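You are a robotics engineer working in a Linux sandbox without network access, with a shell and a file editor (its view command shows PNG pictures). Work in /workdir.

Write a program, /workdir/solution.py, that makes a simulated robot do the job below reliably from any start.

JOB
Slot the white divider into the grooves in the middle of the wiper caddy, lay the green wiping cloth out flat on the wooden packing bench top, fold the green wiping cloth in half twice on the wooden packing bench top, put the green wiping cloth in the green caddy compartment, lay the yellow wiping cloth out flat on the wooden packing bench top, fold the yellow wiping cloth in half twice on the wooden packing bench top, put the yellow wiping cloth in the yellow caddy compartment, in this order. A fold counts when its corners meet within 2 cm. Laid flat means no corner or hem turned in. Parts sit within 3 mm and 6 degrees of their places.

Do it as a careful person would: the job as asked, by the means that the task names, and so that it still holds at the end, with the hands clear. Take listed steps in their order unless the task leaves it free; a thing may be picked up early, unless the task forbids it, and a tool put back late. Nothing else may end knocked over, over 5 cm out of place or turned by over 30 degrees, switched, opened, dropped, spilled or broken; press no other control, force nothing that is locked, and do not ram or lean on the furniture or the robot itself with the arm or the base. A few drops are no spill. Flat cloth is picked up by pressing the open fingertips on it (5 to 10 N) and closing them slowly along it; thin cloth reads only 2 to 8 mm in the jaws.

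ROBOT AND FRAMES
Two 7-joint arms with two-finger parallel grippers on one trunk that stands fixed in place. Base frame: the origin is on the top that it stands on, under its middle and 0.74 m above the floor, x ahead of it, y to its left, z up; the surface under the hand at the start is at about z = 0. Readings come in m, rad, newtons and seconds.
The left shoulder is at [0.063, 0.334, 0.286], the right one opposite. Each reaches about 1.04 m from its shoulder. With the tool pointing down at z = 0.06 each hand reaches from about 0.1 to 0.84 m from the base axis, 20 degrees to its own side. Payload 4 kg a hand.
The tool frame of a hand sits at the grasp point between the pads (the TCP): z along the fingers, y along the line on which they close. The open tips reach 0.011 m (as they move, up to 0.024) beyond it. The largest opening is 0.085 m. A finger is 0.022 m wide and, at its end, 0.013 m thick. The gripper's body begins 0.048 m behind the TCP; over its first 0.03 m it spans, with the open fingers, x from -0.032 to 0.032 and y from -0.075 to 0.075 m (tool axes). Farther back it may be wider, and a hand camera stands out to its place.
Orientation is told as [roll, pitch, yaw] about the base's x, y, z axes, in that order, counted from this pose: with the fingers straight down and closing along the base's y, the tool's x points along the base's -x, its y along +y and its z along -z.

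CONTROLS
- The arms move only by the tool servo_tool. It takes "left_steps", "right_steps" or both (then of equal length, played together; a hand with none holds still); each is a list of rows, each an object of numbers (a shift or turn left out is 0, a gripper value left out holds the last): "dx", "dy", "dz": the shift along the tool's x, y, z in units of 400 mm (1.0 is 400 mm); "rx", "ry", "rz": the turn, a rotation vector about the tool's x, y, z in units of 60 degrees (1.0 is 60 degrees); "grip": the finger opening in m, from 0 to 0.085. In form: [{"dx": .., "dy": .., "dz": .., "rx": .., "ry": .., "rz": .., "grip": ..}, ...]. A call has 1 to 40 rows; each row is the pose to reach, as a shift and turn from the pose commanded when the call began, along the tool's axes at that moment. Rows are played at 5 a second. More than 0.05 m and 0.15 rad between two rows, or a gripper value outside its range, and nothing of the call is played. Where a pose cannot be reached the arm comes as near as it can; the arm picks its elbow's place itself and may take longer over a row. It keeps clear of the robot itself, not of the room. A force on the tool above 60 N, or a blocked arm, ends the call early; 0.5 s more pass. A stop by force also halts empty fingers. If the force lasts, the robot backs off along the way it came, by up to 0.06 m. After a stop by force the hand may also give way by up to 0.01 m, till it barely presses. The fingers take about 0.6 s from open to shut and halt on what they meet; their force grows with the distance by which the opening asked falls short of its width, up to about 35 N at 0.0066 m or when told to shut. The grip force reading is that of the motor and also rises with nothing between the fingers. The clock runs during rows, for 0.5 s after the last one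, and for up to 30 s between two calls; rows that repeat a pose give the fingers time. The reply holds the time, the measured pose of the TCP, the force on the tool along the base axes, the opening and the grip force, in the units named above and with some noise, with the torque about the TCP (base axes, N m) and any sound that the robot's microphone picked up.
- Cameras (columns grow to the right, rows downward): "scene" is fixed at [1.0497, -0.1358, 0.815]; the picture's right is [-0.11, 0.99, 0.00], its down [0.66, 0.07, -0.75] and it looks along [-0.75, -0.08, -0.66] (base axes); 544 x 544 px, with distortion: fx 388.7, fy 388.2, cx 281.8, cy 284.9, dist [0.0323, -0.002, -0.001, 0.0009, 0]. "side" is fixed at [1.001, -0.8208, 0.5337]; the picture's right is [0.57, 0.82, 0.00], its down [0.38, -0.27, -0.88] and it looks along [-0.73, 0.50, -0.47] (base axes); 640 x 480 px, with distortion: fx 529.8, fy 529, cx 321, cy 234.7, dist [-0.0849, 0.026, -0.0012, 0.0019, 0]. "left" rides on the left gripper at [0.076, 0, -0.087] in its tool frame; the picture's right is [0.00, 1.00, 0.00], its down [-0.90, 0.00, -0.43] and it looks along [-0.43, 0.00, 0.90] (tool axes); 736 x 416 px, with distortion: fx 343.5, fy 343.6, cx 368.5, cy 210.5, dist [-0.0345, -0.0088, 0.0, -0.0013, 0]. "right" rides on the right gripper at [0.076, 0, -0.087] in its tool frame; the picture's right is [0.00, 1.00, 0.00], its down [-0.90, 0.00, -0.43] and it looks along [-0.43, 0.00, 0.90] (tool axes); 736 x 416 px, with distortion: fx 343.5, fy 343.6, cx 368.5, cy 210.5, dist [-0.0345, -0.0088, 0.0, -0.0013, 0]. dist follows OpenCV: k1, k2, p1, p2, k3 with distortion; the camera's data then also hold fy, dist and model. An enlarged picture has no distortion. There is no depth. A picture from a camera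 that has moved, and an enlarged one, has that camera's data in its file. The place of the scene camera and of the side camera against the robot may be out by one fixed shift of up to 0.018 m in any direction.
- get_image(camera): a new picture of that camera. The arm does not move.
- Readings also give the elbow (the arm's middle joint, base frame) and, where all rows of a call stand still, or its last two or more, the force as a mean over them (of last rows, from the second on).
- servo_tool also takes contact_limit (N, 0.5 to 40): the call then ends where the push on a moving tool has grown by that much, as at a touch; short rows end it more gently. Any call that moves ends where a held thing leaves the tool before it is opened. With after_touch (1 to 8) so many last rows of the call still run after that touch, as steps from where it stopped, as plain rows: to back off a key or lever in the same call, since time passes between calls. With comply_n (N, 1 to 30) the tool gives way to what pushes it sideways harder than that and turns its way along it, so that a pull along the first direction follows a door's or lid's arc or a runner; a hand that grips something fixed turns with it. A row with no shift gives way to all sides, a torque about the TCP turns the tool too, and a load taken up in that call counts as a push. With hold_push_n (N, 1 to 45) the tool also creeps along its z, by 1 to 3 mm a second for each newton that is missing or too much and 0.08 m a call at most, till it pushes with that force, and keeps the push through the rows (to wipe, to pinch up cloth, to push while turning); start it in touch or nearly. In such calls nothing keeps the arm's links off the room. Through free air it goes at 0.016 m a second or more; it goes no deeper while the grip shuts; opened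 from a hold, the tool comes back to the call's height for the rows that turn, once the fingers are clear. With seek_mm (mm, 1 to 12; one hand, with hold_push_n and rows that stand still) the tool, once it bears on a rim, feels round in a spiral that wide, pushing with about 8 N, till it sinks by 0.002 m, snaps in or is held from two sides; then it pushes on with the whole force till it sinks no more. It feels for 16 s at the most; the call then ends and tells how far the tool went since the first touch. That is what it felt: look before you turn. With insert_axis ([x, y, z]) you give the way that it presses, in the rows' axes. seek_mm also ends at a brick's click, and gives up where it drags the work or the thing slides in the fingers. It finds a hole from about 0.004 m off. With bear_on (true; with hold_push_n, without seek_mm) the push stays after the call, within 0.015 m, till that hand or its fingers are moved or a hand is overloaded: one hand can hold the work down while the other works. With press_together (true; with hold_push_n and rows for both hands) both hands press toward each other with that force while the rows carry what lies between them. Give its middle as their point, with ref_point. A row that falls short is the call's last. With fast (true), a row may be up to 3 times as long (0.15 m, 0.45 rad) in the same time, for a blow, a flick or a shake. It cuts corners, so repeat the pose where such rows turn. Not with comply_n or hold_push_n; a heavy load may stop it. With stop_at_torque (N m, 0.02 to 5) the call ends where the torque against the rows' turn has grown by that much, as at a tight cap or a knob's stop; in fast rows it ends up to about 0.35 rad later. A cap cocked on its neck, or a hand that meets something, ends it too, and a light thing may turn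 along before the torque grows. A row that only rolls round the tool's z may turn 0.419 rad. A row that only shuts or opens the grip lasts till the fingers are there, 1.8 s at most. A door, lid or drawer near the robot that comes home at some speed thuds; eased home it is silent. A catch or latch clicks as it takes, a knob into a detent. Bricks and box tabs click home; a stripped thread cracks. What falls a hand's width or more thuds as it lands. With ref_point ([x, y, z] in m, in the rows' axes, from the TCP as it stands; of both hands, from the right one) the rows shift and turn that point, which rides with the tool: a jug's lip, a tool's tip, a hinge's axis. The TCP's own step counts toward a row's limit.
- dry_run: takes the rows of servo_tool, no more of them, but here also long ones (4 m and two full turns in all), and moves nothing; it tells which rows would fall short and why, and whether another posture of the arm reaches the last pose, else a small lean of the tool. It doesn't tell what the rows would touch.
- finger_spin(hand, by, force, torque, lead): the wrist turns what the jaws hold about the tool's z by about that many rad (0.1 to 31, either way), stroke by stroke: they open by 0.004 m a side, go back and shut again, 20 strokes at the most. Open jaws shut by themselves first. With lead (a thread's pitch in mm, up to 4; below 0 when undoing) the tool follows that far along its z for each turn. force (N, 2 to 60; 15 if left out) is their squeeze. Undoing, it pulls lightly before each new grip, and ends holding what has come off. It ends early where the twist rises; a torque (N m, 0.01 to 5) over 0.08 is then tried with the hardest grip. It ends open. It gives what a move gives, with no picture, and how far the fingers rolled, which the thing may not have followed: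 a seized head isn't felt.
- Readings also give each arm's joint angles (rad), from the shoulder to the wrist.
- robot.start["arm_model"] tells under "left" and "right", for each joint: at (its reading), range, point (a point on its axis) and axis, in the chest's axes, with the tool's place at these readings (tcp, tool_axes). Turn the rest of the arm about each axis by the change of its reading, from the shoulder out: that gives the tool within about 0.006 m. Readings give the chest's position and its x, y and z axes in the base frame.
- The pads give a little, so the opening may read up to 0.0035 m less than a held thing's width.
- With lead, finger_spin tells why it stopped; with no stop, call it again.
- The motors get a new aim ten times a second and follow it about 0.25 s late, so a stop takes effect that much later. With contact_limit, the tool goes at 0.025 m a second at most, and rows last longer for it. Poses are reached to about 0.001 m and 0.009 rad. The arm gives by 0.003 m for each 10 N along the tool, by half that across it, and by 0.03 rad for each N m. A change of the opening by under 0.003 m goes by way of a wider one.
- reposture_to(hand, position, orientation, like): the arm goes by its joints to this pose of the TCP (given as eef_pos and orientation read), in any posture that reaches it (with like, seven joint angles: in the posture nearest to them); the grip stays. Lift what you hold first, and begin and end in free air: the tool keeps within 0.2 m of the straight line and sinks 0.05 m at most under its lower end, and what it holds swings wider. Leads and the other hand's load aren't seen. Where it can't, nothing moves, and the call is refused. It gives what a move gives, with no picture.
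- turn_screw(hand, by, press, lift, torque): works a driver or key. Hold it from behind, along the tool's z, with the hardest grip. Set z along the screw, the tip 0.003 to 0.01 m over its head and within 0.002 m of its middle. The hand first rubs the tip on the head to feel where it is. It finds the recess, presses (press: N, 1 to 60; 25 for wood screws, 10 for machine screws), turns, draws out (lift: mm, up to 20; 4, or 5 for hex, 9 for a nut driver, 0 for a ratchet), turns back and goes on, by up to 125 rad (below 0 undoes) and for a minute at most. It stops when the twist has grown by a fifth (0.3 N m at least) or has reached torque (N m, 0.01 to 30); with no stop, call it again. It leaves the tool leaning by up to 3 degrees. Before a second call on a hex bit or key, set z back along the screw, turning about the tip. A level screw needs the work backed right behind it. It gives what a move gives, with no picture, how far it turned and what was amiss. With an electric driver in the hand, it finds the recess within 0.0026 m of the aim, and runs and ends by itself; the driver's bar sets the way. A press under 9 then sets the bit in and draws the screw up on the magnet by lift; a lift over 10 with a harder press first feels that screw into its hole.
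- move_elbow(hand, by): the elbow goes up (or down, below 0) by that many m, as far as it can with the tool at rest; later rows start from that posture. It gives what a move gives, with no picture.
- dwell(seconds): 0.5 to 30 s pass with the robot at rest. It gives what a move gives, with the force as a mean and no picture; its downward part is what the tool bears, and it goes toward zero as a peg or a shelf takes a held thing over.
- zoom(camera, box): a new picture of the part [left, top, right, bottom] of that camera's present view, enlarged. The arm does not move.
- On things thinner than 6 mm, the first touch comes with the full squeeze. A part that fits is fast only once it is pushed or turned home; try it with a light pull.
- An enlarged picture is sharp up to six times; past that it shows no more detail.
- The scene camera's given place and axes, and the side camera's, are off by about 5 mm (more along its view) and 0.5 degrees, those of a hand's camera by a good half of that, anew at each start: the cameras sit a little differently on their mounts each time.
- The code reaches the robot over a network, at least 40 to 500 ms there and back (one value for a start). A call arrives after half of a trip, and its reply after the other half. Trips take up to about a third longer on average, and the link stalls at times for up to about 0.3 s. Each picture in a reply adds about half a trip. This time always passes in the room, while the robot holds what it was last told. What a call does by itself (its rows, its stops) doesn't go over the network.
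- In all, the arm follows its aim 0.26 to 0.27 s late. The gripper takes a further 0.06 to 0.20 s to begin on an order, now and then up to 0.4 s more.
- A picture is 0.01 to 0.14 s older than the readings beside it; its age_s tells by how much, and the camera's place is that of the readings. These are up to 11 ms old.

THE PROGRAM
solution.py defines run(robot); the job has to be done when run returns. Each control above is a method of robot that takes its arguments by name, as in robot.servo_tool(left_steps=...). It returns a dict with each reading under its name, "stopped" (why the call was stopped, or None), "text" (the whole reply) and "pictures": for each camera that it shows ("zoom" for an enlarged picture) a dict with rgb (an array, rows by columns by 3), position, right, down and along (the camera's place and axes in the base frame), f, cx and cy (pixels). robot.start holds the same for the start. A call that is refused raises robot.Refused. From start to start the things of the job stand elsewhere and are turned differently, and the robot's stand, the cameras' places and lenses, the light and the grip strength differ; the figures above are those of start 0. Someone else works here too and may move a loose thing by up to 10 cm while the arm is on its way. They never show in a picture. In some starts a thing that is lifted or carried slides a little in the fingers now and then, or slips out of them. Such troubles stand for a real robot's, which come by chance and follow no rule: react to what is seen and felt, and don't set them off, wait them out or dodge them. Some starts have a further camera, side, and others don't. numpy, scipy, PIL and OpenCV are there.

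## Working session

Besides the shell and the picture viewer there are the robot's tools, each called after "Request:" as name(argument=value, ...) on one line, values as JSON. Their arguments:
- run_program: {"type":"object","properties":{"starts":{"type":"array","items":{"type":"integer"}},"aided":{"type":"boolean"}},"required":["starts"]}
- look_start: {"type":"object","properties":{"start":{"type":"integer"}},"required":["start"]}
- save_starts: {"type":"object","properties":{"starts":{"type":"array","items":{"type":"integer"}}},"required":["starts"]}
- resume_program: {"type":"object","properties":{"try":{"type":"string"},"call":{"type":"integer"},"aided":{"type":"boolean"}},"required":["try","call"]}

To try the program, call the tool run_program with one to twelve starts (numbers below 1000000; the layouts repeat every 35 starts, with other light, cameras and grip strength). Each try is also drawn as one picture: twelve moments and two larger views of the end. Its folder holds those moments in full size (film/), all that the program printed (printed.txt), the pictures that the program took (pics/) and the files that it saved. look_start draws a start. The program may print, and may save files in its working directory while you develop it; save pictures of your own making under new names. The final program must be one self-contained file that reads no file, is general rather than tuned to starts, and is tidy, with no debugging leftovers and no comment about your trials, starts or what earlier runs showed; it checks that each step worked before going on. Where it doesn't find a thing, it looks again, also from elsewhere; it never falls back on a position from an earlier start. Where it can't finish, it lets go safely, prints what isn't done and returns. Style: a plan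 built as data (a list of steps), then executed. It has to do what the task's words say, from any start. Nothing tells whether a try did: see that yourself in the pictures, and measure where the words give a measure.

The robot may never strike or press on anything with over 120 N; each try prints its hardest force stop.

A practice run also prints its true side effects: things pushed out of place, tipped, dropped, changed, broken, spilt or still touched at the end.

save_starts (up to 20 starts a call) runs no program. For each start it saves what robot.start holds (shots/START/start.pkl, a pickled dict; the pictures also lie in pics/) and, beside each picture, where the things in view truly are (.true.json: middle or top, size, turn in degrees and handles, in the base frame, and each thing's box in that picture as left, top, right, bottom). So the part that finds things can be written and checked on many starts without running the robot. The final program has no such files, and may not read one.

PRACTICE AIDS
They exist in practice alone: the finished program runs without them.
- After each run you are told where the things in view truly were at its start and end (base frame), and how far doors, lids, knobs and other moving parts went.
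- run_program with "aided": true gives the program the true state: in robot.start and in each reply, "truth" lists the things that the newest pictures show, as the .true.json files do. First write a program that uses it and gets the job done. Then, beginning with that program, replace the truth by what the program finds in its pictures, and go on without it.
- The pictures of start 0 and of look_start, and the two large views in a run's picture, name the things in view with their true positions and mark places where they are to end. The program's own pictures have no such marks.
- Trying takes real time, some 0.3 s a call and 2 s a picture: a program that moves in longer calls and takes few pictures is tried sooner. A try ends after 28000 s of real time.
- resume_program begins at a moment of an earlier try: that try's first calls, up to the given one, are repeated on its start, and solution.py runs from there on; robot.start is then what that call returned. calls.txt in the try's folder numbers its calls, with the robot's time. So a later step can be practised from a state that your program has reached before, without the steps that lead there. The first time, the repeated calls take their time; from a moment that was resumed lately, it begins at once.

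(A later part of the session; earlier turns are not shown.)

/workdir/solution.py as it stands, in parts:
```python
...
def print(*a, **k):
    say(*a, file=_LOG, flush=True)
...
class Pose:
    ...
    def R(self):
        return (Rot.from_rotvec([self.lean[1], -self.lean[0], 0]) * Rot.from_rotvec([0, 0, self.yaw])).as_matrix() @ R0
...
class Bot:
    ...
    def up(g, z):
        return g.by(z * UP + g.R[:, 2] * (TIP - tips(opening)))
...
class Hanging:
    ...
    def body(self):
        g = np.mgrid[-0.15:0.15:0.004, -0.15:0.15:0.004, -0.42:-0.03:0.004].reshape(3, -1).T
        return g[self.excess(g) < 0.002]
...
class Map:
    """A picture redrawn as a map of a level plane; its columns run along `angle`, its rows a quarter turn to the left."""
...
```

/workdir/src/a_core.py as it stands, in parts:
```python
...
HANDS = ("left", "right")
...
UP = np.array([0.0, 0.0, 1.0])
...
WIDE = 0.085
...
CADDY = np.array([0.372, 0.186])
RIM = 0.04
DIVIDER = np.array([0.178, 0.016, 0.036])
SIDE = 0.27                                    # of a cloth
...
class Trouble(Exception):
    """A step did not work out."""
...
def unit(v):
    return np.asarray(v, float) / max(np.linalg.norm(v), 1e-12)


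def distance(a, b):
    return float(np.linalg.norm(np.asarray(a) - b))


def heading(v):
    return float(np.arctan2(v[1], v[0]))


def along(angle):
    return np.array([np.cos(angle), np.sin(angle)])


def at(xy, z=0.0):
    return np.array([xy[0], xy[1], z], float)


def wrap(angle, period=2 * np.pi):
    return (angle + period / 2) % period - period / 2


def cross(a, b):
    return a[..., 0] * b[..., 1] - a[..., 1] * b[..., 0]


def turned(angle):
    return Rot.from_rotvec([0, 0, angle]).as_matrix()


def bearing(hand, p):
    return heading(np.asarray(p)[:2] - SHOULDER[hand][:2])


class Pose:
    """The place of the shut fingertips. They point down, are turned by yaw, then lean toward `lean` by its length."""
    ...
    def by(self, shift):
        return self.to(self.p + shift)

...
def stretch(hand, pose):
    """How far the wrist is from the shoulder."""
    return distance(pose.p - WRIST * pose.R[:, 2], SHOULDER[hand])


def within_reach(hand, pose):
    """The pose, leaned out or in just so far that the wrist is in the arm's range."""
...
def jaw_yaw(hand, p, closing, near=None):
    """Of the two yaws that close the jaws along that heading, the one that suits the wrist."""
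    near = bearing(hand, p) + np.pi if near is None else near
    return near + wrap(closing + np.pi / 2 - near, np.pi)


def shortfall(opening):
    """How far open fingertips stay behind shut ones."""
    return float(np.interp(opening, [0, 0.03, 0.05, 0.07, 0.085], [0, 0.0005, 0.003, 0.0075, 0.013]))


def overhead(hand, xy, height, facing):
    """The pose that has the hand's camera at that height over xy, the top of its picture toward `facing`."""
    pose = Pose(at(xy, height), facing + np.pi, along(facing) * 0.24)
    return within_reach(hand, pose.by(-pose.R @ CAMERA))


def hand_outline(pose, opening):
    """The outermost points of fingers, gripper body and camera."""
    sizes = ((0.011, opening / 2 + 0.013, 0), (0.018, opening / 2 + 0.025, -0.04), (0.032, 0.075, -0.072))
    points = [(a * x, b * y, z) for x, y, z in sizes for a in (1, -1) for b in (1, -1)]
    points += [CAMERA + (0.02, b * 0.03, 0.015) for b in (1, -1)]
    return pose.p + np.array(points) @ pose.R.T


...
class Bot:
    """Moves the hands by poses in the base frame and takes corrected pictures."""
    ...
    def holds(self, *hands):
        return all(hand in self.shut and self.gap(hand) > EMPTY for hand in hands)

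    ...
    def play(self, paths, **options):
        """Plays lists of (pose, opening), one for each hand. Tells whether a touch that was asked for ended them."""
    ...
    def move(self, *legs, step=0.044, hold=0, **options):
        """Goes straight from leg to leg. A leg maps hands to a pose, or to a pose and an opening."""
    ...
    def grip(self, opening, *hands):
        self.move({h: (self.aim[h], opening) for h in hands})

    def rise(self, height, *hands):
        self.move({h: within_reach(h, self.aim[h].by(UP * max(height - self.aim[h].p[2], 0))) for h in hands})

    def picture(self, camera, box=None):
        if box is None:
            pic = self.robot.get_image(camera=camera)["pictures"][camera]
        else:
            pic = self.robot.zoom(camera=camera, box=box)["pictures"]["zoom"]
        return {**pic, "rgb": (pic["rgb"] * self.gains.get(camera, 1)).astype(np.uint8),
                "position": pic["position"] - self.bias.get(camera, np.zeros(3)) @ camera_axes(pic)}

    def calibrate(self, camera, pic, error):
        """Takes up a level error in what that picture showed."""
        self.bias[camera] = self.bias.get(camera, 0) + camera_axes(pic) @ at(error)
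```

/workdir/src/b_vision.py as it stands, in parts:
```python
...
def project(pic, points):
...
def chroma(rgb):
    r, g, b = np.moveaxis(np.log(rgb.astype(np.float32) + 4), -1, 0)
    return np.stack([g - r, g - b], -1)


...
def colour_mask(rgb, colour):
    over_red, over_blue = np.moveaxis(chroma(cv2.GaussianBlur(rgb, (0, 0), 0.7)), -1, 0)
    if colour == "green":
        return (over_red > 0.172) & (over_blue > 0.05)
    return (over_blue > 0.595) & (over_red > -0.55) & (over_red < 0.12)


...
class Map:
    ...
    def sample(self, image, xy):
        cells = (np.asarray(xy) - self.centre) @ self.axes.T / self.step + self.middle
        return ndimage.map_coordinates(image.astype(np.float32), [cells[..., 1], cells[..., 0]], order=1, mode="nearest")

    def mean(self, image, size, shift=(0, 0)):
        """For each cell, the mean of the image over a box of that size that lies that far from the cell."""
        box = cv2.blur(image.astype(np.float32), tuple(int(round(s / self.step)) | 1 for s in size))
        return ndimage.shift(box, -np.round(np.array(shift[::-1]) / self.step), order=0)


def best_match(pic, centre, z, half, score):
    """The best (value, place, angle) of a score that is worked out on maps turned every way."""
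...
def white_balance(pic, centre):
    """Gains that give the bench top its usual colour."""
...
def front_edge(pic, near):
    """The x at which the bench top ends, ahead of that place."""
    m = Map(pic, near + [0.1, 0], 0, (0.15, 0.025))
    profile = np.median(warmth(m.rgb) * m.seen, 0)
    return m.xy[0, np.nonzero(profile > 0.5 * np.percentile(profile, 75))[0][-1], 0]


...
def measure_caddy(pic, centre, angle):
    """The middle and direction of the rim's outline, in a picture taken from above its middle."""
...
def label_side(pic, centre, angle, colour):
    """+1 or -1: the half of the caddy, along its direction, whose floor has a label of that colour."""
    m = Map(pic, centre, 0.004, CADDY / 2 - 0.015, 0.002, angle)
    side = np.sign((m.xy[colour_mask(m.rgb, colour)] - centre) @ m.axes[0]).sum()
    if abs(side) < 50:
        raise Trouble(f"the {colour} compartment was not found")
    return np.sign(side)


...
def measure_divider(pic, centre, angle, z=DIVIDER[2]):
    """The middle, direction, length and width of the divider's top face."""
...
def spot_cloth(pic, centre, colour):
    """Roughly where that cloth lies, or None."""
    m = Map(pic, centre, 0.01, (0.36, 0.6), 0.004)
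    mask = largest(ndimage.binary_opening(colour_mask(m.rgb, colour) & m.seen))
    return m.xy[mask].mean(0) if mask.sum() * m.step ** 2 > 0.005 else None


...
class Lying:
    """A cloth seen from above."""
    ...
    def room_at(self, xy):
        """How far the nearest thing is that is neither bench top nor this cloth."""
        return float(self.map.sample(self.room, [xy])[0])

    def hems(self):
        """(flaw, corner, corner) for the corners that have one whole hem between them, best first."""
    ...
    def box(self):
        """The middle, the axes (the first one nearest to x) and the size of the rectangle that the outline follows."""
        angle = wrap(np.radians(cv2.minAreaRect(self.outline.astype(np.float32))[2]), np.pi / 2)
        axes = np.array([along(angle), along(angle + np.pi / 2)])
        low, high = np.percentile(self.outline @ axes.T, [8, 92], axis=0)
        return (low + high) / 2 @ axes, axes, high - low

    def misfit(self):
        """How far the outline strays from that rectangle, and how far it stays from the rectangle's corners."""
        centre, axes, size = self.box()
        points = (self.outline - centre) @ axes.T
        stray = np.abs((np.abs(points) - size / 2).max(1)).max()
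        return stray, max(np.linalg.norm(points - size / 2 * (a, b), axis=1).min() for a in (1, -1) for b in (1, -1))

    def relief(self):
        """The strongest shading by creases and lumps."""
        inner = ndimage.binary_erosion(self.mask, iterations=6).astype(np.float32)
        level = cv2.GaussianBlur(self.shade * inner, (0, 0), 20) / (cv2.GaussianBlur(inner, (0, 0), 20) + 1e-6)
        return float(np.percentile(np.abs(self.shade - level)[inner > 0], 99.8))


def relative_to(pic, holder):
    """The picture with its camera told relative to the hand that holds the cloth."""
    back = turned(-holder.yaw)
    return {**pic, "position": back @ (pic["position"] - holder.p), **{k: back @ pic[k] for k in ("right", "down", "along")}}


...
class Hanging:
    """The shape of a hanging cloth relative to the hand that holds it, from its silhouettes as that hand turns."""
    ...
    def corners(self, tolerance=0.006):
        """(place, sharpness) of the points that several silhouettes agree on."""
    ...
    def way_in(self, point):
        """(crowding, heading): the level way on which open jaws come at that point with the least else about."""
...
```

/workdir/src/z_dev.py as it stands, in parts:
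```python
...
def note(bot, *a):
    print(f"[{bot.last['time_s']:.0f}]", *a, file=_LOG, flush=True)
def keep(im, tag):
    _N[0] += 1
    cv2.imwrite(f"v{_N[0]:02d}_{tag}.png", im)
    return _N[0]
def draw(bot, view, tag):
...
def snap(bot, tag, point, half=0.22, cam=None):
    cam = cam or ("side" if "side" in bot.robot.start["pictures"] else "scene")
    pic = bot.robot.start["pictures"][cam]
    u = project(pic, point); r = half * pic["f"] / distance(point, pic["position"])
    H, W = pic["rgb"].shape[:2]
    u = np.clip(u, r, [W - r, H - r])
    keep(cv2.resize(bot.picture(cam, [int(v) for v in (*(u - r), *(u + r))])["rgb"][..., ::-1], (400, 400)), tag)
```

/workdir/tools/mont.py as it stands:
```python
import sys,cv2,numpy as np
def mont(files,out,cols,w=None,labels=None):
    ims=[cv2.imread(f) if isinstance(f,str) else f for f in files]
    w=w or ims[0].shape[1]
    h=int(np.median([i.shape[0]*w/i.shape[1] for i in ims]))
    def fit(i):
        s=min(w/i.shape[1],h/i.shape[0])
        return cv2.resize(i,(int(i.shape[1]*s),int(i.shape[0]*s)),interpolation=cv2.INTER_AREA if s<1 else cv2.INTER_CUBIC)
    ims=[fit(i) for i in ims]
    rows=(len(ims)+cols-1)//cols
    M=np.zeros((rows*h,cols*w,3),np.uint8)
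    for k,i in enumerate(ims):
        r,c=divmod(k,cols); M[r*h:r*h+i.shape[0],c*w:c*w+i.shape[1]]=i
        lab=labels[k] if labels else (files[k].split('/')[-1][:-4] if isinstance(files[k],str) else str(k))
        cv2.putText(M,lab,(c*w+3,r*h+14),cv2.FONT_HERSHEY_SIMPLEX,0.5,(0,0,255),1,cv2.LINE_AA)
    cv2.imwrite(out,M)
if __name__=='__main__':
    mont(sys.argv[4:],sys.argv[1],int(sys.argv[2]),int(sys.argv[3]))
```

```bash
cd /workdir; cat > src/c_job.py <<'E'
# ---------------------------------------------------------------- the job

class Job:
    """The steps of the job. Each one looks at its result and raises Trouble where that is not right."""

    def __init__(self, robot):
        self.bot = Bot(robot)
        self.where, self.half = {}, {}
        self.work = self.view = self.flat_size = None

    # ------------------------------------------------------------ finding things

    def survey(self):
        """Finds the caddy and the cloths, and sets both hand cameras right by the bench's colour and the caddy's rim."""
        bot = self.bot
        for shift in ((0, 0), (0.05, -0.2), (0, 0.2)):
            spots = {"left": np.add((0.35, 0.22), shift), "right": np.add((0.33, -0.45), shift)}
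            bot.move({h: (overhead(h, spots[h], 0.6, 0), WIDE) for h in HANDS})
            pics, bot.gains = {}, {}
            for h in HANDS:
                pic = bot.picture(h)
                bot.gains[h] = white_balance(pic, spots[h] * (1, 0.5))
                pics[h] = {**pic, "rgb": (pic["rgb"] * bot.gains[h]).astype(np.uint8)}
            score, centre, angle = best_match(pics["left"], spots["left"], RIM, 0.55, caddy_score)
            if score > 0.7:
                break
        else:
            raise Trouble("the caddy was not found")
        self.where = {colour: spot_cloth(pics["right"], spots["right"], colour) for colour in COLOURS}
        found = []
        for side in (-1, 1):
            bot.move({"left": overhead("left", centre, 0.34, angle - side * np.pi / 2)}, hold=1)
            pic = bot.picture("left")
            found.append(measure_caddy(pic, centre, angle))
        self.place_caddy((found[0][0] + found[1][0]) / 2, (found[0][1] + found[1][1]) / 2)
        bot.calibrate("left", pic, found[1][0] - self.caddy)
        self.half = {colour: label_side(pic, self.caddy, self.angle, colour) for colour in COLOURS}
        pic = self.look_at_caddy()
        bot.calibrate("right", pic, measure_caddy(pic, self.caddy, self.angle)[0] - self.caddy)
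        self.edge = front_edge(pic, np.array([self.caddy[0] + 0.1, self.wall - 0.06]))
        self.work = np.array([self.edge - 0.185, self.wall - 0.19])
        note(bot, "caddy", r3(self.caddy), r3(self.angle), "edge", r3(self.edge), self.half, "bias", {h: r3(v) for h, v in bot.bias.items()})  # dev

    def place_caddy(self, centre, angle):
        self.caddy, self.angle = centre, angle
        self.axes = np.array([along(angle), along(angle + np.pi / 2)])
        self.wall = centre[1] - np.abs(self.axes[:, 1]) @ CADDY / 2

    def parked(self):
        """Where the left hand waits."""
        return Pose([0.42, max(self.wall + 0.42, 0.25), 0.3], 0.9 * np.pi), WIDE

    def look_at_caddy(self):
        self.bot.move({"left": self.parked(), "right": (overhead("right", self.caddy, 0.4, self.angle + np.pi / 2), WIDE)}, hold=1)
        return self.bot.picture("right")

    def search(self, colour):
        for shift in ((0, 0), (-0.1, -0.3), (0, 0.3), (-0.1, -0.1)):
            spot = self.work + shift
            self.bot.move({"left": self.parked(), "right": (overhead("right", spot, 0.6, bearing("right", spot)), WIDE)})
            found = spot_cloth(self.bot.picture("right"), spot, colour)
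            if found is not None:
                return found
        raise Trouble(f"the {colour} cloth was not found")

    def look(self, colour, z=0.002):
        """A view from above with the whole cloth in it."""
        for _ in range(5):
            spot = self.search(colour) if self.where[colour] is None else self.where[colour]
            self.bot.move({"left": self.parked(), "right": (overhead("right", spot, 0.5, bearing("right", spot)), WIDE)}, hold=1)
            view = Lying(self.bot.picture("right", [118, 0, 618, 283]), colour, spot, z)
            self.where[colour] = view.centre if view.found else None
            if view.found and view.whole:
                self.view = view
                draw(self.bot, view, colour[0])  # dev
                return view
        raise Trouble(f"the {colour} cloth could not be seen whole")

    def clear_of_caddy(self, pose, opening):
        points = hand_outline(pose, opening)
        x, y = np.abs((points[points[:, 2] < RIM + 0.006, :2] - self.caddy) @ self.axes.T).T
        outside = (x > CADDY[0] / 2 + 0.008) | (y > CADDY[1] / 2 + 0.008)
        inside = (x > 0.016) & (x < CADDY[0] / 2 - 0.012) & (y < CADDY[1] / 2 - 0.012)
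        return outside.all() or inside.all()

    # ------------------------------------------------------------ the divider

    def find_divider(self):
        bot = self.bot
        for shift in ((0, 0.15), (0.08, -0.1), (-0.05, 0.3)):
            bot.move({"left": (overhead("left", self.caddy + shift, 0.55, 0), WIDE), "right": self.right_aside()})
            score, centre, angle = best_match(bot.picture("left"), self.caddy, 0.03, 0.48, divider_score)
            if score > 35:
                return centre, angle
        raise Trouble("the divider was not found")

    def right_aside(self):
        return overhead("right", (0.35, min(self.wall - 0.35, -0.4)), 0.5, 0)

    def size_up_divider(self, centre, angle, z):
        out = bearing("left", centre)
        self.bot.move({"left": (overhead("left", centre, 0.34, out + wrap(angle + np.pi / 2 - out, np.pi)), WIDE)}, hold=1)
        found = measure_divider(self.bot.picture("left"), centre, angle, z)
        note(self.bot, "divider", np.round(np.r_[found[0], np.degrees(found[1]), found[2:]], 4).tolist())  # dev
        return found

    def slot_divider(self):
        bot = self.bot
        centre, angle, length, _ = self.size_up_divider(*self.find_divider(), DIVIDER[2])
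        if abs(length - DIVIDER[0]) > 0.012:
            raise Trouble("the divider does not look right")
        grab = Pose(at(centre, 0.012), jaw_yaw("left", centre, angle + np.pi / 2))
        bot.move({"left": (grab.by(0.11 * UP), 0.045)})
        again = measure_divider(bot.picture("left"), centre, angle)
        if distance(again[0], centre) > 0.004 or abs(wrap(again[1] - angle, np.pi)) > 0.05:
            raise Trouble("the divider has moved")
        bot.move({"left": grab.by(0.036 * UP)})
        if bot.move({"left": grab}, contact_limit=5):
            raise Trouble("the fingers met something on their way to the divider")
        bot.grip(0, "left")
        if abs(bot.gap("left") - DIVIDER[1]) > 0.006:
            bot.grip(0.045, "left")
            raise Trouble("the divider was missed")
        seated = self.lower_into_grooves(grab)
        if not seated:
            bot.rise(0.085, "left")
            bot.move({"left": grab.by(0.075 * UP)}, {"left": grab.by(0.03 * UP)}, step=0.03)
            bot.move({"left": grab.by(-0.004 * UP)}, contact_limit=12)
        bot.grip(0.035, "left")
        bot.rise(0.1, "left")
        if not seated:
            raise Trouble("the divider did not go down in its grooves")
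        self.size_up_divider(self.caddy, self.angle + np.pi / 2, RIM)

    def lower_into_grooves(self, grab):
        """One end goes in first and is eased against its wall, which lines the other end up."""
        bot, way = self.bot, self.axes[1]
        slot = Pose(at(self.caddy, 0.016), jaw_yaw("left", self.caddy, self.angle))

        def over(shift, z, tilt=0.0):
            return {"left": Pose(slot.p + at(way * shift, z), slot.yaw, -way * tilt)}

        bot.move({"left": grab.by(0.072 * UP)}, over(-0.003, 0.068, 0.045), over(-0.003, 0.056, 0.045), step=0.03)
        if not bot.move(over(-0.003, 0.0365, 0.045), contact_limit=6):
            bot.move(over(0.002, 0.0365, 0.045), step=0.002, hold=1)
            bot.move(over(0.0015, 0.031), over(0.0005, 0.02), over(0.0005, -0.004), contact_limit=8)
        note(bot, "in", r3(bot.aim["left"].p), bot.last["left_ft_force"])  # dev
        return bot.aim["left"].p[2] < slot.p[2] + 0.004

    # ------------------------------------------------------------ handling cloth

    def pinch_pose(self, hand, spot, closing, opening, near=None):
        """Both fingertips on the bench about that spot, or None where the hand cannot get there."""
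        side, yaw = np.array([-closing[1], closing[0]]), jaw_yaw(hand, spot, heading(closing), near)
        for lean in sorted(np.arange(-0.5, 0.51, 0.02), key=abs):
            pose = Pose(at(spot + side * np.clip(lean / 10, -0.008, 0.008), 0.011 * abs(np.sin(lean))), yaw, side * lean)
            if 0.258 < stretch(hand, pose) and stretch(hand, pose.by(0.03 * UP)) < 0.722 and self.clear_of_caddy(pose, opening):
                return pose
        return None

    def pinch(self, grabs, opening, fixed=None):
        """Presses the open fingertips on the cloth and closes them slowly. `fixed` points to a finger that stays put."""
        bot = self.bot
        if None in grabs.values():
            raise Trouble("the cloth is out of reach")

        def above(pose, z):
            return pose.by(z * UP + pose.R[:, 2] * shortfall(opening))

        bot.move({h: (within_reach(h, above(g, 0.1)), opening) for h, g in grabs.items()},
                 {h: above(g, 0.04) for h, g in grabs.items()}, {h: above(g, 0.02) for h, g in grabs.items()},
                 {h: above(g, 0.008) for h, g in grabs.items()})
        bot.play({h: [(above(g, 0.004), opening)] * 6 for h, g in grabs.items()}, hold_push_n=8)
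        gaps = np.r_[np.linspace(opening, 0, 9)[1:], 0]
        bot.play({h: [(bot.aim[h].by(at(fixed[h]) * (opening - gap) / 2 if fixed else 0), gap) for gap in gaps]
                  for h in grabs}, hold_push_n=8)
        bot.move({h: (bot.aim[h], 0) for h in grabs}, hold=1)
        note(bot, "pinch", [(h[0], r3(bot.aim[h].p), r3(grabs[h].lean), bot.gap(h)) for h in grabs])  # dev
        if not bot.holds(*grabs):
            bot.grip(opening, *grabs)
            raise Trouble("a pinch missed the cloth")

    def carry(self, held, *stops, step=0.03, hold=0):
        """Moves held poses as one body: their middle to each (x, y, z) in turn, turned by a fourth value if given."""
        middle = at(np.mean([pose.p for pose in held.values()], 0))
        self.bot.move(*({h: within_reach(h, Pose(stop[:3] + turned(sum(stop[3:])) @ (at(pose.p) - middle), pose.yaw + sum(stop[3:])))
                         for h, pose in held.items()} for stop in stops), step=step, hold=hold)
        if not self.bot.holds(*held):
            raise Trouble("the cloth slipped out of the fingers")

    def held(self, *hands):
        return {h: self.bot.aim[h] for h in hands}

    def lay_down(self, held, way):
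        """Lays a cloth that hangs from both hands on the work place, drawing it ahead (+1) or back (-1)."""
        x, y = self.work
        y = min(y, self.wall - 0.07 - distance(*(pose.p for pose in held.values())) / 2)
        if way < 0:
            path = [(0.22, 0.28), (0.22, 0.22), (0.12, 0.13), (-0.02, 0.04), (-0.1, 0.02), (-0.125, 0.006)]
        else:
            path = [(-0.17, 0.28), (-0.17, 0.262), (-0.09, 0.225), (0.01, 0.13), (0.115, 0.025), (0.145, 0.006)]
        self.carry(held, (x + path[0][0], y, path[0][1]), hold=2)
        snap(self.bot, "hung", [x + path[0][0], y, 0.15])  # dev
        self.carry(held, *((x + dx, y, z) for dx, z in path[1:]), step=0.025)

    def let_go(self):
        """Puts down whatever cloth the hands hold and takes them up."""
        bot = self.bot
        for hand in HANDS:
            if bot.holds(hand) and self.work is not None:
                bot.rise(0.25, hand)
                y = self.work[1] + (0.1 if hand == "left" else -0.1) * bot.holds(*HANDS)
                yaw = np.clip(bot.aim[hand].yaw, np.pi - 2, np.pi + 1.2)
                bot.move(*({hand: within_reach(hand, Pose((self.work[0] + dx, y, z), yaw))} for dx, z in ((0.08, 0.25), (-0.06, 0.03))))
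            if hand in bot.shut:
                bot.grip(0.05, hand)
            bot.rise(0.15, hand)

    # ------------------------------------------------------------ laying a cloth out flat

    def lay_flat(self, colour):
        missed = []
        for _ in range(14):
            view = self.look(colour)
            if self.is_flat(view) and None not in self.fold_grabs(view).values():
                self.flat_size = view.box()[2]
                return
            try:
                hem = self.choose_hem(view, missed)
                if hem:
                    self.lay_again(*hem, missed)
                else:
                    self.pick_up(view, missed)
                    self.open_out(colour)
                missed.clear()
                self.where[colour] = self.work
            except Trouble as trouble:
                note(self.bot, "TROUBLE", trouble)  # dev
                self.let_go()
        raise Trouble(f"the {colour} cloth would not lie flat")

    @staticmethod
    def is_flat(view):
        size, (stray, blunt) = view.box()[2], view.misfit()
        return (len(view.corners) >= 4 and view.corners[3].flaw < 3.2 and np.abs(size - SIDE).max() < 0.02
                and np.ptp(size) < 0.012 and stray < 0.012 and blunt < 0.014 and view.relief() < 0.3)

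    def choose_hem(self, view, missed):
        """The best hem that both hands can take by its corners: grabs, inner fingers, turn to lie along y, way to draw."""
        options = []
        for flaw, a, b in view.hems():
            ends = [(a.tip, a.ahead, a.back), (b.tip, b.back, b.ahead)]
            for left, right in (ends, ends[::-1]):
                line, pair = left[0] - right[0], {"left": left, "right": right}
                turn, way = wrap(np.pi / 2 - heading(line)), np.sign(cross(line, left[2]))
                grabs = {h: self.pinch_pose(h, tip + 0.028 * u + 0.01 * v, u, 0.042, bearing(h, tip) + np.pi - turn / 2)
                         for h, (tip, u, v) in pair.items() if view.room_at(tip) > 0.012}
                cost = flaw + abs(turn) + 0.5 * way + 2 * sum(distance(tip, spot) < 0.05 for spot in missed for tip, _, _ in ends)
                if len(grabs) == 2 and None not in grabs.values() and abs(turn) < 1.8 and cost < 9:
                    options.append((cost, grabs, {h: end[1] for h, end in pair.items()}, turn, way))
        return min(options, key=lambda option: option[0])[1:] if options else None

    def lay_again(self, grabs, inner, turn, way, missed):
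        """Lifts the cloth by the two corners of one hem and lays it down anew."""
        bot = self.bot
        note(bot, "RELAY turn", r3(turn), "way", way)  # dev
        missed += [grab.p[:2] for grab in grabs.values()]
        self.pinch(grabs, 0.042, inner)
        held = {h: bot.aim[h].by(at(inner[h]) * 0.002) for h in HANDS}
        start = (held["left"].p + held["right"].p)[:2] / 2
        self.carry(held, (*start, 0.05), *((*(start + (self.work - start) * s), 0.17 + 0.11 * s, turn * s) for s in (0, 0.33, 0.67, 1)), step=0.04)
        self.lay_down(self.held(*HANDS), way)
        outward = {h: -turned(turn) @ at(inner[h]) for h in HANDS}
        bot.play({h: [(bot.aim[h].by(outward[h] * gap / 2 - UP * (0.002 + shortfall(gap))), gap)
                      for gap in (0.012, 0.024, 0.036, 0.048, 0.048)] for h in HANDS})
        bot.rise(0.12, *HANDS)

    def pick_up(self, view, missed):
        """Pinches the cloth with the right hand, at a corner if one shows."""
        places = [(c.flaw, c.tip, u, unit(v - u * (u @ v))) for c in view.corners for u, v in ((c.back, c.ahead), (c.ahead, c.back))]
        for point, further in zip(view.outline[::40], np.roll(view.outline, -40, 0)[::40]):
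            u = unit(further - point)
            places.append((12, point + 0.012 * np.array([-u[1], u[0]]), u, np.array([-u[1], u[0]])))
        places += [(40, view.centre - 0.028 * u, u, np.zeros(2)) for u in map(along, np.arange(4) * np.pi / 4)]
        options = []
        for flaw, tip, u, v in places:
            spot = tip + 0.028 * u + 0.01 * v
            grab = self.pinch_pose("right", spot, u, 0.042)
            if grab is not None:
                bare = 1 - view.map.sample(view.mask, spot + np.outer(np.linspace(-0.018, 0.03, 13), u)).mean()
                cost = (flaw + 8 * bare + 3 * np.linalg.norm(grab.lean) + 50 * (view.room_at(spot - 0.02 * u) < 0.015)
                        + 5 * sum(distance(spot, other) < 0.04 for other in missed))
                options.append((cost, spot, grab, u))
        if not options:
            raise Trouble("the cloth is out of reach")
        cost, spot, grab, u = min(options, key=lambda option: option[0])
        note(self.bot, "PICK cost", r3(cost), "spot", r3(spot), "u", r3(u))  # dev
        missed.append(spot)
        self.pinch({"right": grab}, 0.042, {"right": u})

    def open_out(self, colour):
        """Hangs the cloth from the right hand, takes a corner with the left, pulls it open and lays it down."""
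        bot = self.bot
        hook = np.array([self.work[0] + 0.025, min(self.wall - 0.13, -0.2), 0.456])
        front, way = bearing("right", hook) + np.pi, np.radians(-100)
        eye = Pose(at(hook[:2] - 0.236 * along(way), 0.32), way + np.pi, along(way) * np.radians(88))
        bot.move({"right": within_reach("right", bot.aim["right"].by(0.25 * UP))},
                 {"right": Pose(hook, front - 1.9), "left": Pose(eye.p + (0, 0.08, 0), eye.yaw, along(way) * 0.5)})
        for sense in (1, -1):
            views = []
            for yaw in (front - 1.9 + 0.52 * np.arange(8))[::sense]:
                bot.move({"right": Pose(hook, yaw), "left": (eye, WIDE)}, hold=2)
                if not bot.holds("right"):
                    raise Trouble("the cloth slipped out of the fingers")
                views.append(relative_to(bot.picture("left"), bot.pose("right")))
            shape = Hanging(views, colour)
            options = []
            for point, sharp in shape.corners():
                span = np.linalg.norm(point)
                if 0.55 * SIDE < span < 1.15 * SIDE:
                    crowding, angle = shape.way_in(point)
                    options.append((abs(span - 0.88 * SIDE) / 0.025 - min(sharp, 5) + crowding / 2, point, angle, sharp, crowding))
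            hang_sheet(bot, shape, options)  # dev
            if not options:
                break
            _, point, angle = min(options, key=lambda option: option[0])[:3]
            close_by = shape.body[np.linalg.norm(shape.body - point, axis=1) < 0.03] - point
            yaw = front + np.clip(wrap(way - angle - front), -2.8, 2.8)
            target = hook + turned(yaw) @ (point + 0.018 * unit(close_by.sum(0)))
            grab = Pose(target + 0.013 * at(along(way)), eye.yaw, along(way) * np.radians(80))
            bot.move({"right": Pose(hook, yaw), "left": (grab.by(-0.08 * grab.R[:, 2]), 0.04)}, hold=3)
            bot.move({"left": grab}, step=0.02)
            keep(bot.picture("left")["rgb"][:, 160:576, ::-1], "grab")  # dev
            bot.play({"left": [(grab, gap) for gap in (0.03, 0.02, 0.01, 0, 0)]})
            note(bot, "GRAB", r3(point), bot.gap("left"))  # dev
            if bot.holds("left"):
                self.pull_open(distance(grab.p, hook), min(yaw, front + 1.9))
                return
            bot.move({"left": (grab, 0.04)}, {"left": grab.by(-0.08 * grab.R[:, 2])})
        bot.move({"left": self.parked()})
        raise Trouble("no corner of the hanging cloth could be taken")

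    def pull_open(self, span, yaw):
        bot, (x, y) = self.bot, self.work
        y = min(y, self.wall - 0.08 - span / 2)
        bot.move({"left": within_reach("left", Pose((x + 0.03, y + span / 2 - 0.02, 0.31), np.pi / 2)),
                  "right": Pose((x + 0.03, y - span / 2 + 0.02, 0.31), yaw)}, step=0.03)
        bot.move({"left": bot.aim["left"].by((0, 0.03, 0)), "right": bot.aim["right"].by((0, -0.08, 0))}, contact_limit=2.5)
        note(bot, "taut", r3(distance(bot.aim["left"].p, bot.aim["right"].p)), bool(bot.last["stopped"]), bot.gap("left"), bot.gap("right"))  # dev
        self.lay_down({"left": bot.aim["left"].by((0, -0.005, 0)), "right": bot.aim["right"].by((0, 0.005, 0))}, -1)
        bot.grip(0.035, *HANDS)
        bot.move(*({h: within_reach(h, bot.aim[h].by((-0.02, 0, z))) for h in HANDS} for z in (0.02, 0.14)))

    # ------------------------------------------------------------ folding and stowing

    def fold_grabs(self, view):
        centre, (u, v), size = view.box()
        return {h: self.pinch_pose(h, centre + s * v * (size[1] / 2 - 0.012), u, 0.045) for h, s in zip(HANDS, (1, -1))}

    def draw_out(self, held, start, way, turn=0.0, floor=0.0):
        """Lays a doubled cloth that hangs from its fold: its ends touch down at `start` and it is drawn along `way`."""
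        path = ((0, 0.14), (0.05, 0.115), (0.14, 0.025), (0.16, 0.009))
        self.carry(held, *((*(start + way * s), floor + z, turn) for s, z in path), step=0.02)
        self.bot.grip(0.03, *held)
        self.bot.move(*({h: within_reach(h, self.bot.aim[h].by(at(way * 0.012, z))) for h in held} for z in (0.02, 0.12)))

    def check_fold(self, colour, size, z):
        view = self.look(colour, z)
        extra, (stray, blunt) = view.box()[2] - size, view.misfit()
        note(self.bot, "FOLD extra", r3(extra))  # dev
        if extra.max() > 0.014 or extra.min() < -0.014 or stray > 0.018 or blunt > 0.022:
            raise Trouble("the corners do not meet")

    def fold_once(self, colour):
        """Both hands lift the cloth's middle line, so that its halves come together, and lay it over."""
        centre, axes, _ = self.view.box()
        self.pinch(self.fold_grabs(self.view), 0.045)
        held, turn, start = self.held(*HANDS), -heading(axes[0]), self.work - (0.07, 0)
        self.carry(held, (*centre, 0.1), (*start, 0.145, turn), step=0.025, hold=2)
        snap(self.bot, "fold1", [*start, 0.08], 0.18)  # dev
        self.draw_out(held, start, along(0), turn)
        self.where[colour] = self.work
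        self.check_fold(colour, self.flat_size * (0.5, 1), 0.004)

    def fold_again(self, colour):
        """The same across the strip, with one hand."""
        centre, axes, _ = self.view.box()
        self.pinch({"right": self.pinch_pose("right", centre, axes[1], 0.045, np.pi)}, 0.045)
        held, turn, start = self.held("right"), -heading(axes[0]), self.work - (0, 0.08)
        self.carry(held, (*centre, 0.1), (*start, 0.145, turn), step=0.025, hold=2)
        snap(self.bot, "fold2", [*start, 0.08], 0.18)  # dev
        self.draw_out(held, start, along(np.pi / 2), turn)
        self.where[colour] = self.work
        self.check_fold(colour, self.flat_size / 2, 0.007)

    def stow(self, colour):
        """Takes the folded cloth by its last fold and lays it in its compartment."""
        bot = self.bot
        centre, axes, size = self.view.box()
        spot = centre + axes[1] * (size[1] / 2 - 0.012)
        self.pinch({"right": self.pinch_pose("right", spot, axes[0], 0.045, 1.5 * np.pi)}, 0.045)
        held, turn, way = self.held("right"), self.angle - heading(axes[0]), self.axes[1]
        goal = self.caddy + self.half[colour] * self.axes[0] * (CADDY[0] / 4 + 0.002)
        self.carry(held, (*spot, 0.05), (*(centre - 0.03 * axes[1]), 0.16), (*centre, 0.2), (*(goal - 0.06 * way), 0.2, turn), hold=2)
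        snap(bot, "stow", [*goal, 0.1], 0.18)  # dev
        path = ((-0.06, 0.14), (-0.02, 0.115), (0.04, 0.04), (0.056, 0.016))
        self.carry(held, *((*(goal + way * s), z, turn) for s, z in path), step=0.02)
        bot.play({"right": [(bot.aim["right"], gap) for gap in (0.015, 0.03, 0.045, 0.045)]})
        bot.rise(0.14, "right")
        self.where[colour] = goal
        self.look(colour, 0.011)
        snap(bot, "stowed", [*goal, 0.02], 0.12)  # dev


E
cat > src/d_plan.py <<'E'
# ---------------------------------------------------------------- the plan

COLOURS = ("green", "yellow")

# Each step: what it is, what does it and with what, how many steps to go back when it fails, how often it may fail.
PLAN = [
    ("find the caddy and the cloths", Job.survey, (), 0, 2),
    ("slot the divider into the caddy", Job.slot_divider, (), 0, 10),
]
for _colour in COLOURS:
    PLAN += [
        (f"lay the {_colour} cloth out flat", Job.lay_flat, (_colour,), 0, 1),
        (f"fold the {_colour} cloth in half", Job.fold_once, (_colour,), 1, 4),
        (f"fold the {_colour} cloth in half again", Job.fold_again, (_colour,), 2, 4),
        (f"put the {_colour} cloth in its compartment", Job.stow, (_colour,), 3, 3),
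    ]


def run(robot):
    job, index, failures = Job(robot), 0, [0] * len(PLAN)
    while index < len(PLAN):
        text, action, arguments, back, allowed = PLAN[index]
        try:
            note(job.bot, "STEP", text)  # dev
            action(job, *arguments)
            index += 1
        except (Trouble, robot.Refused) as trouble:
            print(f"Could not {text}: {trouble}.")
            note(job.bot, "FAILED", trouble)  # dev
            job.let_go()
            failures[index] += 1
            if failures[index] > allowed:
                break
            index -= back
    for text, *_ in PLAN[index:]:
        print("Not done:", text)
E
cat >> src/z_dev.py <<'E'
def hang_sheet(bot, shape, options):
    options = sorted(options, key=lambda o: o[0])
    tiles = []
    for v in shape.views[::2][:4]:
        im = np.ascontiguousarray(v["rgb"][..., ::-1])
        for k, o in enumerate(options[:3]):
            cv2.circle(im, tuple(int(x) for x in project(v, o[1])), 7, ((0, 0, 255), (255, 0, 0), (255, 255, 255))[k], 2)
        tiles.append(im[:400, 268:468])
    n = keep(np.hstack(tiles[:2]), "hangA"); keep(np.hstack(tiles[2:]), "hangB")
    note(bot, f"hang {n} drop {shape.drop:.3f}", [(round(o[0], 1), r3(o[1]), r3(np.linalg.norm(o[1])), round(o[3], 1), round(o[4], 1)) for o in options[:3]])
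_run = run
def run(robot):
    import traceback
    try:
        _run(robot)
    except Exception as e:
        print(traceback.format_exc()[-900:], file=_LOG, flush=True); print("EXC", repr(e)[:150])
E
cat > tools/build.sh <<'E'
#!/bin/bash
# build.sh [extra.py]: dev build ; build.sh final: the tidy file
cd /workdir
if [ "$1" = final ]; then cat src/a_core.py src/b_vision.py src/c_job.py src/d_plan.py | grep -v '# dev$' > solution.py
else cat src/a_core.py src/b_vision.py src/c_job.py src/d_plan.py src/z_dev.py $1 > solution.py; fi
python3 -m py_compile solution.py && (python3 -m pyflakes solution.py 2>/dev/null; true)
E
chmod +x tools/build.sh
cat > tools/env.py <<'E'
import sys,glob,pickle,json; sys.path.insert(0,'/workdir/tools')
for _f in ('a_core','b_vision','c_job','d_plan'):
    exec(open(f'/workdir/src/{_f}.py').read())
np.set_printoptions(precision=3, suppress=True, linewidth=200)
from mont import mont
def r3(x): return np.round(np.array(x, float), 3).tolist()
def load(f):
    p=json.load(open(f[:-4]+'.json'))
    for k in ('position','right','down','along','dist'):
        if k in p: p[k]=np.array(p[k])
    p['rgb']=cv2.imread(f)[...,::-1].copy()
    return p
E
cat > /tmp/x1.py <<'E'
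PLAN[:] = [PLAN[0]] + PLAN[2:6]
PLAN[1] = PLAN[1][:4] + (0,)
for k in (2,3,4): PLAN[k] = PLAN[k][:4] + (0,)
E
sed -i 's/for _ in range(14):/for _ in range(ROUNDS):/' src/c_job.py; sed -i 's/^SIDE = 0.27 .*/&\nROUNDS = 14                                    # of unfolding, at most/' src/a_core.py; echo "ROUNDS = 5" >> /tmp/x1.py
tools/build.sh /tmp/x1.py
cat > /tmp/a.py <<'E'
exec(open('tools/env.py').read())
for s in (1,8,10,12):
    d=f'runs/022_start{s}/pics/'
    p=load(d+'005_right.png'); g=white_balance(p,(0.33,-0.225)); p['rgb']=(p['rgb']*g).astype(np.uint8)
    print(s,g,[spot_cloth(p,(0.33,-0.45),c) for c in COLOURS])
    p=load(d+'004_left.png'); g=white_balance(p,(0.35,0.11)); p['rgb']=(p['rgb']*g).astype(np.uint8)
    sc,c,a=best_match(p,(0.35,0.22),RIM,0.55,caddy_score)
    f=sorted(glob.glob(d+'0*_left.png'))[3]; p=load(f); p['rgb']=(p['rgb']*g).astype(np.uint8)
    c,a=measure_caddy(p,c,a); print(sc,c,a,[label_side(p,c,a,k) for k in COLOURS],front_edge(p,np.array([c[0]+0.1,c[1]-0.093-0.04])))
E
python3 /tmp/a.py
```

```text
1 [0.997 1.    0.944] [array([ 0.436, -0.631]), array([ 0.124, -0.613])]Traceback (most recent call last):
  File "/tmp/a.py", line 9, in <module>
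    c,a=measure_caddy(p,c,a); print(sc,c,a,[label_side(p,c,a,k) for k in COLOURS],front_edge(p,np.array([c[0]+0.1,c[1]-0.093-0.04])))
                                            ~~~~~~~~~~^^^^^^^^^
  File "<string>", line 166, in label_side
Trouble: the yellow compartment was not found
```

```bash
cd /workdir; cat > /tmp/a.py <<'E'
exec(open('tools/env.py').read())
ims=[]
for s in (1,8,10,12,3,5,6,7,9,11,13,14):
    d=f'runs/022_start{s}/pics/'
    p=load(d+'004_left.png'); g=white_balance(p,(0.35,0.11)); p['rgb']=(p['rgb']*g).astype(np.uint8)
    sc,c,a=best_match(p,(0.35,0.22),RIM,0.55,caddy_score)
    f=sorted(glob.glob(d+'0*_left.png'))[3]; p=load(f); p['rgb']=(p['rgb']*g).astype(np.uint8)
    c,a=measure_caddy(p,c,a)
    m=Map(p,c,0.004,CADDY/2-0.015,0.002,a); ch=chroma(m.rgb); n=ch.shape[1]//2
    out=[]
    for half in (ch[:,:n],ch[:,n:]):
        h=half.reshape(-1,2); k=np.linalg.norm(h,axis=1)>0.15; out+= [k.sum(),np.median(h[k],0)]
    print(s,out,r3(front_edge(p,np.array([c[0]+0.1,c[1]-0.093-0.04]))))
E
python3 /tmp/a.py
```

```text
Traceback (most recent call last):
  File "/tmp/a.py", line 13, in <module>
    print(s,out,r3(front_edge(p,np.array([c[0]+0.1,c[1]-0.093-0.04]))))
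                   ~~~~~~~~~~^^^^^^^^^^^^^^^^^^^^^^^^^^^^^^^^^^^^^^^^
  File "<string>", line 124, in front_edge
IndexError: index -1 is out of bounds for axis 0 with size 0
```

```bash
cd /workdir; sed -i "s/'0\*_left.png'))\[3\]/'0*_left.png'))[2]/" /tmp/a.py; python3 /tmp/a.py
```

```text
1 [np.int64(1063), array([-0.024,  0.405], dtype=float32), np.int64(1066), array([0.435, 0.269], dtype=float32)] 0.564
8 [np.int64(1071), array([-0.004,  0.611], dtype=float32), np.int64(1059), array([0.44 , 0.257], dtype=float32)] 0.567
10 [np.int64(1035), array([-0.026,  0.374], dtype=float32), np.int64(1065), array([0.431, 0.282], dtype=float32)] 0.567
12 [np.int64(1069), array([0.004, 0.388], dtype=float32), np.int64(1065), array([0.435, 0.262], dtype=float32)] 0.568
3 [np.int64(1071), array([-0.04 ,  0.582], dtype=float32), np.int64(1062), array([0.432, 0.264], dtype=float32)] 0.564
5 [np.int64(1103), array([-0.021,  0.607], dtype=float32), np.int64(1054), array([0.439, 0.265], dtype=float32)] 0.571
6 [np.int64(1036), array([0.037, 0.416], dtype=float32), np.int64(1049), array([0.419, 0.268], dtype=float32)] 0.568
7 [np.int64(1069), array([-0.06 ,  0.615], dtype=float32), np.int64(1064), array([0.432, 0.264], dtype=float32)] 0.561
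9 [np.int64(1069), array([-0.043,  0.579], dtype=float32), np.int64(1054), array([0.411, 0.261], dtype=float32)] 0.565
11 [np.int64(1094), array([-0.028,  0.452], dtype=float32), np.int64(1040), array([0.44 , 0.272], dtype=float32)] 0.565
13 [np.int64(1071), array([-0.031,  0.489], dtype=float32), np.int64(1060), array([0.446, 0.272], dtype=float32)] 0.57
14 [np.int64(1071), array([-0.021,  0.548], dtype=float32), np.int64(1083), array([0.431, 0.247], dtype=float32)] 0.567
```

```bash
cd /workdir; python3 - <<'E'
s=open('src/b_vision.py').read()
s=s.replace('''    side = np.sign((m.xy[colour_mask(m.rgb, colour)] - centre) @ m.axes[0]).sum()
''','''    over_red, over_blue = np.moveaxis(chroma(m.rgb), -1, 0)
    label = (over_blue > 0.18) & ((over_red > 0.2) == (colour == "green"))
    side = np.sign((m.xy[label] - centre) @ m.axes[0]).sum()
''')
open('src/b_vision.py','w').write(s)
E
tools/build.sh /tmp/x1.py
```

```text
(no output)
```

Request:
run_program(starts=[1,2,3,8])

```text
start 1: the program ran to its end; ended at 258 s after 113 calls; force stops 0; side effects: none; picture: runs/023_start1/film.png
truly, at the start (base frame, m): white divider middle [0.487, 0.121, 0.018], turned 96.0 degrees; green wiping cloth middle [0.454, -0.647, 0.015]; wooden packing bench top top [0.17, -0.225, 0.0], turned -90.0 degrees; green caddy compartment top [0.44, -0.085, 0.004], turned 90.0 degrees; yellow wiping cloth middle [0.125, -0.607, 0.021]; yellow caddy compartment top [0.25, -0.085, 0.004], turned 90.0 degrees; wiper caddy middle [0.345, -0.085, 0.02], turned 90.0 degrees
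truly, at the end (base frame, m): white divider middle [0.487, 0.121, 0.018], turned 96.0 degrees; green wiping cloth middle [0.343, -0.38, 0.007]; wooden packing bench top top [0.17, -0.225, 0.0], turned -90.0 degrees; green caddy compartment top [0.44, -0.085, 0.004], turned 90.0 degrees; yellow wiping cloth middle [0.125, -0.607, 0.021]; yellow caddy compartment top [0.25, -0.085, 0.004], turned 90.0 degrees; wiper caddy middle [0.345, -0.085, 0.02], turned 90.0 degrees
Could not lay the green cloth out flat: the green cloth would not lie flat.
Not done: lay the green cloth out flat
Not done: fold the green cloth in half
Not done: fold the green cloth in half again
Not done: put the green cloth in its compartment

start 2: the program ran to its end; ended at 238 s after 94 calls; force stops 0; side effects: none; picture: runs/023_start2/film.png
truly, at the start (base frame, m): white divider middle [0.364, 0.065, 0.018], turned 8.0 degrees; green wiping cloth middle [0.444, -0.721, 0.02]; wooden packing bench top top [0.17, -0.225, 0.0], turned -90.0 degrees; green caddy compartment top [0.44, -0.085, 0.004], turned 90.0 degrees; yellow wiping cloth middle [0.168, -0.684, 0.021]; yellow caddy compartment top [0.25, -0.085, 0.004], turned 90.0 degrees; wiper caddy middle [0.345, -0.085, 0.02], turned 90.0 degrees
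truly, at the end (base frame, m): white divider middle [0.364, 0.065, 0.018], turned 8.0 degrees; green wiping cloth middle [0.389, -0.386, 0.019]; wooden packing bench top top [0.17, -0.225, 0.0], turned -90.0 degrees; green caddy compartment top [0.44, -0.085, 0.004], turned 90.0 degrees; yellow wiping cloth middle [0.168, -0.684, 0.021]; yellow caddy compartment top [0.25, -0.085, 0.004], turned 90.0 degrees; wiper caddy middle [0.345, -0.085, 0.02], turned 90.0 degrees; loose chain link middle [0.305, -0.4, -0.193], turned 85.0 degrees; loose chain link middle [0.403, -0.4, -0.193], turned 94.0 degrees; white crossbar middle [0.402, -0.215, -0.199], turned 93.0 degrees; white crossbar middle [0.402, -0.163, -0.199], turned 86.0 degrees
Could not lay the green cloth out flat: stopped in row 11 (right hand): the held thing left the tool; the commanded pose is now the measured one.
Not done: lay the green cloth out flat
Not done: fold the green cloth in half
Not done: fold the green cloth in half again
Not done: put the green cloth in its compartment

start 3: the program ran to its end; ended at 224 s after 102 calls; force stops 0; side effects: wc green is still touched; picture: runs/023_start3/film.png
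truly, at the start (base frame, m): white divider middle [0.333, 0.166, 0.018], turned -176.0 degrees; green wiping cloth middle [0.449, -0.617, 0.018]; wooden packing bench top top [0.17, -0.225, 0.0], turned -90.0 degrees; green caddy compartment top [0.44, -0.085, 0.004], turned 90.0 degrees; yellow wiping cloth middle [0.128, -0.624, 0.021]; yellow caddy compartment top [0.25, -0.085, 0.004], turned 90.0 degrees; wiper caddy middle [0.345, -0.085, 0.02], turned 90.0 degrees
truly, at the end (base frame, m): white divider middle [0.333, 0.166, 0.018], turned -176.0 degrees; green wiping cloth middle [0.329, -0.413, 0.095]; wooden packing bench top top [0.17, -0.225, 0.0], turned -90.0 degrees; green caddy compartment top [0.44, -0.085, 0.004], turned 90.0 degrees; yellow wiping cloth middle [0.128, -0.624, 0.021]; yellow caddy compartment top [0.25, -0.085, 0.004], turned 90.0 degrees; wiper caddy middle [0.345, -0.085, 0.02], turned 90.0 degrees; loose chain link middle [0.403, -0.4, -0.193], turned 94.0 degrees; loose chain link middle [0.305, -0.4, -0.193], turned 85.0 degrees; white crossbar middle [0.402, -0.215, -0.199], turned 93.0 degrees
Could not lay the green cloth out flat: an arm fell short of its pose.
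EXC Trouble('an arm fell short of its pose')

start 8: the program ran to its end; ended at 175 s after 95 calls; force stops 0; side effects: none; picture: runs/023_start8/film.png
truly, at the start (base frame, m): white divider middle [0.415, 0.525, 0.018], turned 48.0 degrees; green wiping cloth middle [0.404, -0.317, 0.016]; wooden packing bench top top [0.17, 0.175, 0.0], turned -90.0 degrees; green caddy compartment top [0.44, 0.315, 0.004], turned 90.0 degrees; yellow wiping cloth middle [0.132, -0.185, 0.021]; yellow caddy compartment top [0.25, 0.315, 0.004], turned 90.0 degrees; wiper caddy middle [0.345, 0.315, 0.02], turned 90.0 degrees
truly, at the end (base frame, m): white divider middle [0.415, 0.525, 0.018], turned 48.0 degrees; green wiping cloth middle [0.404, 0.025, 0.002]; wooden packing bench top top [0.17, 0.175, 0.0], turned -90.0 degrees; green caddy compartment top [0.44, 0.315, 0.004], turned 90.0 degrees; yellow wiping cloth middle [0.132, -0.185, 0.021]; yellow caddy compartment top [0.25, 0.315, 0.004], turned 90.0 degrees; short black tube middle [0.261, 0.93, 0.063], turned 90.0 degrees; short silver tube middle [0.203, 0.93, 0.063], turned 90.0 degrees
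Could not lay the green cloth out flat: the green cloth could not be seen whole.
Not done: lay the green cloth out flat
Not done: fold the green cloth in half
Not done: fold the green cloth in half again
Not done: put the green cloth in its compartment
```

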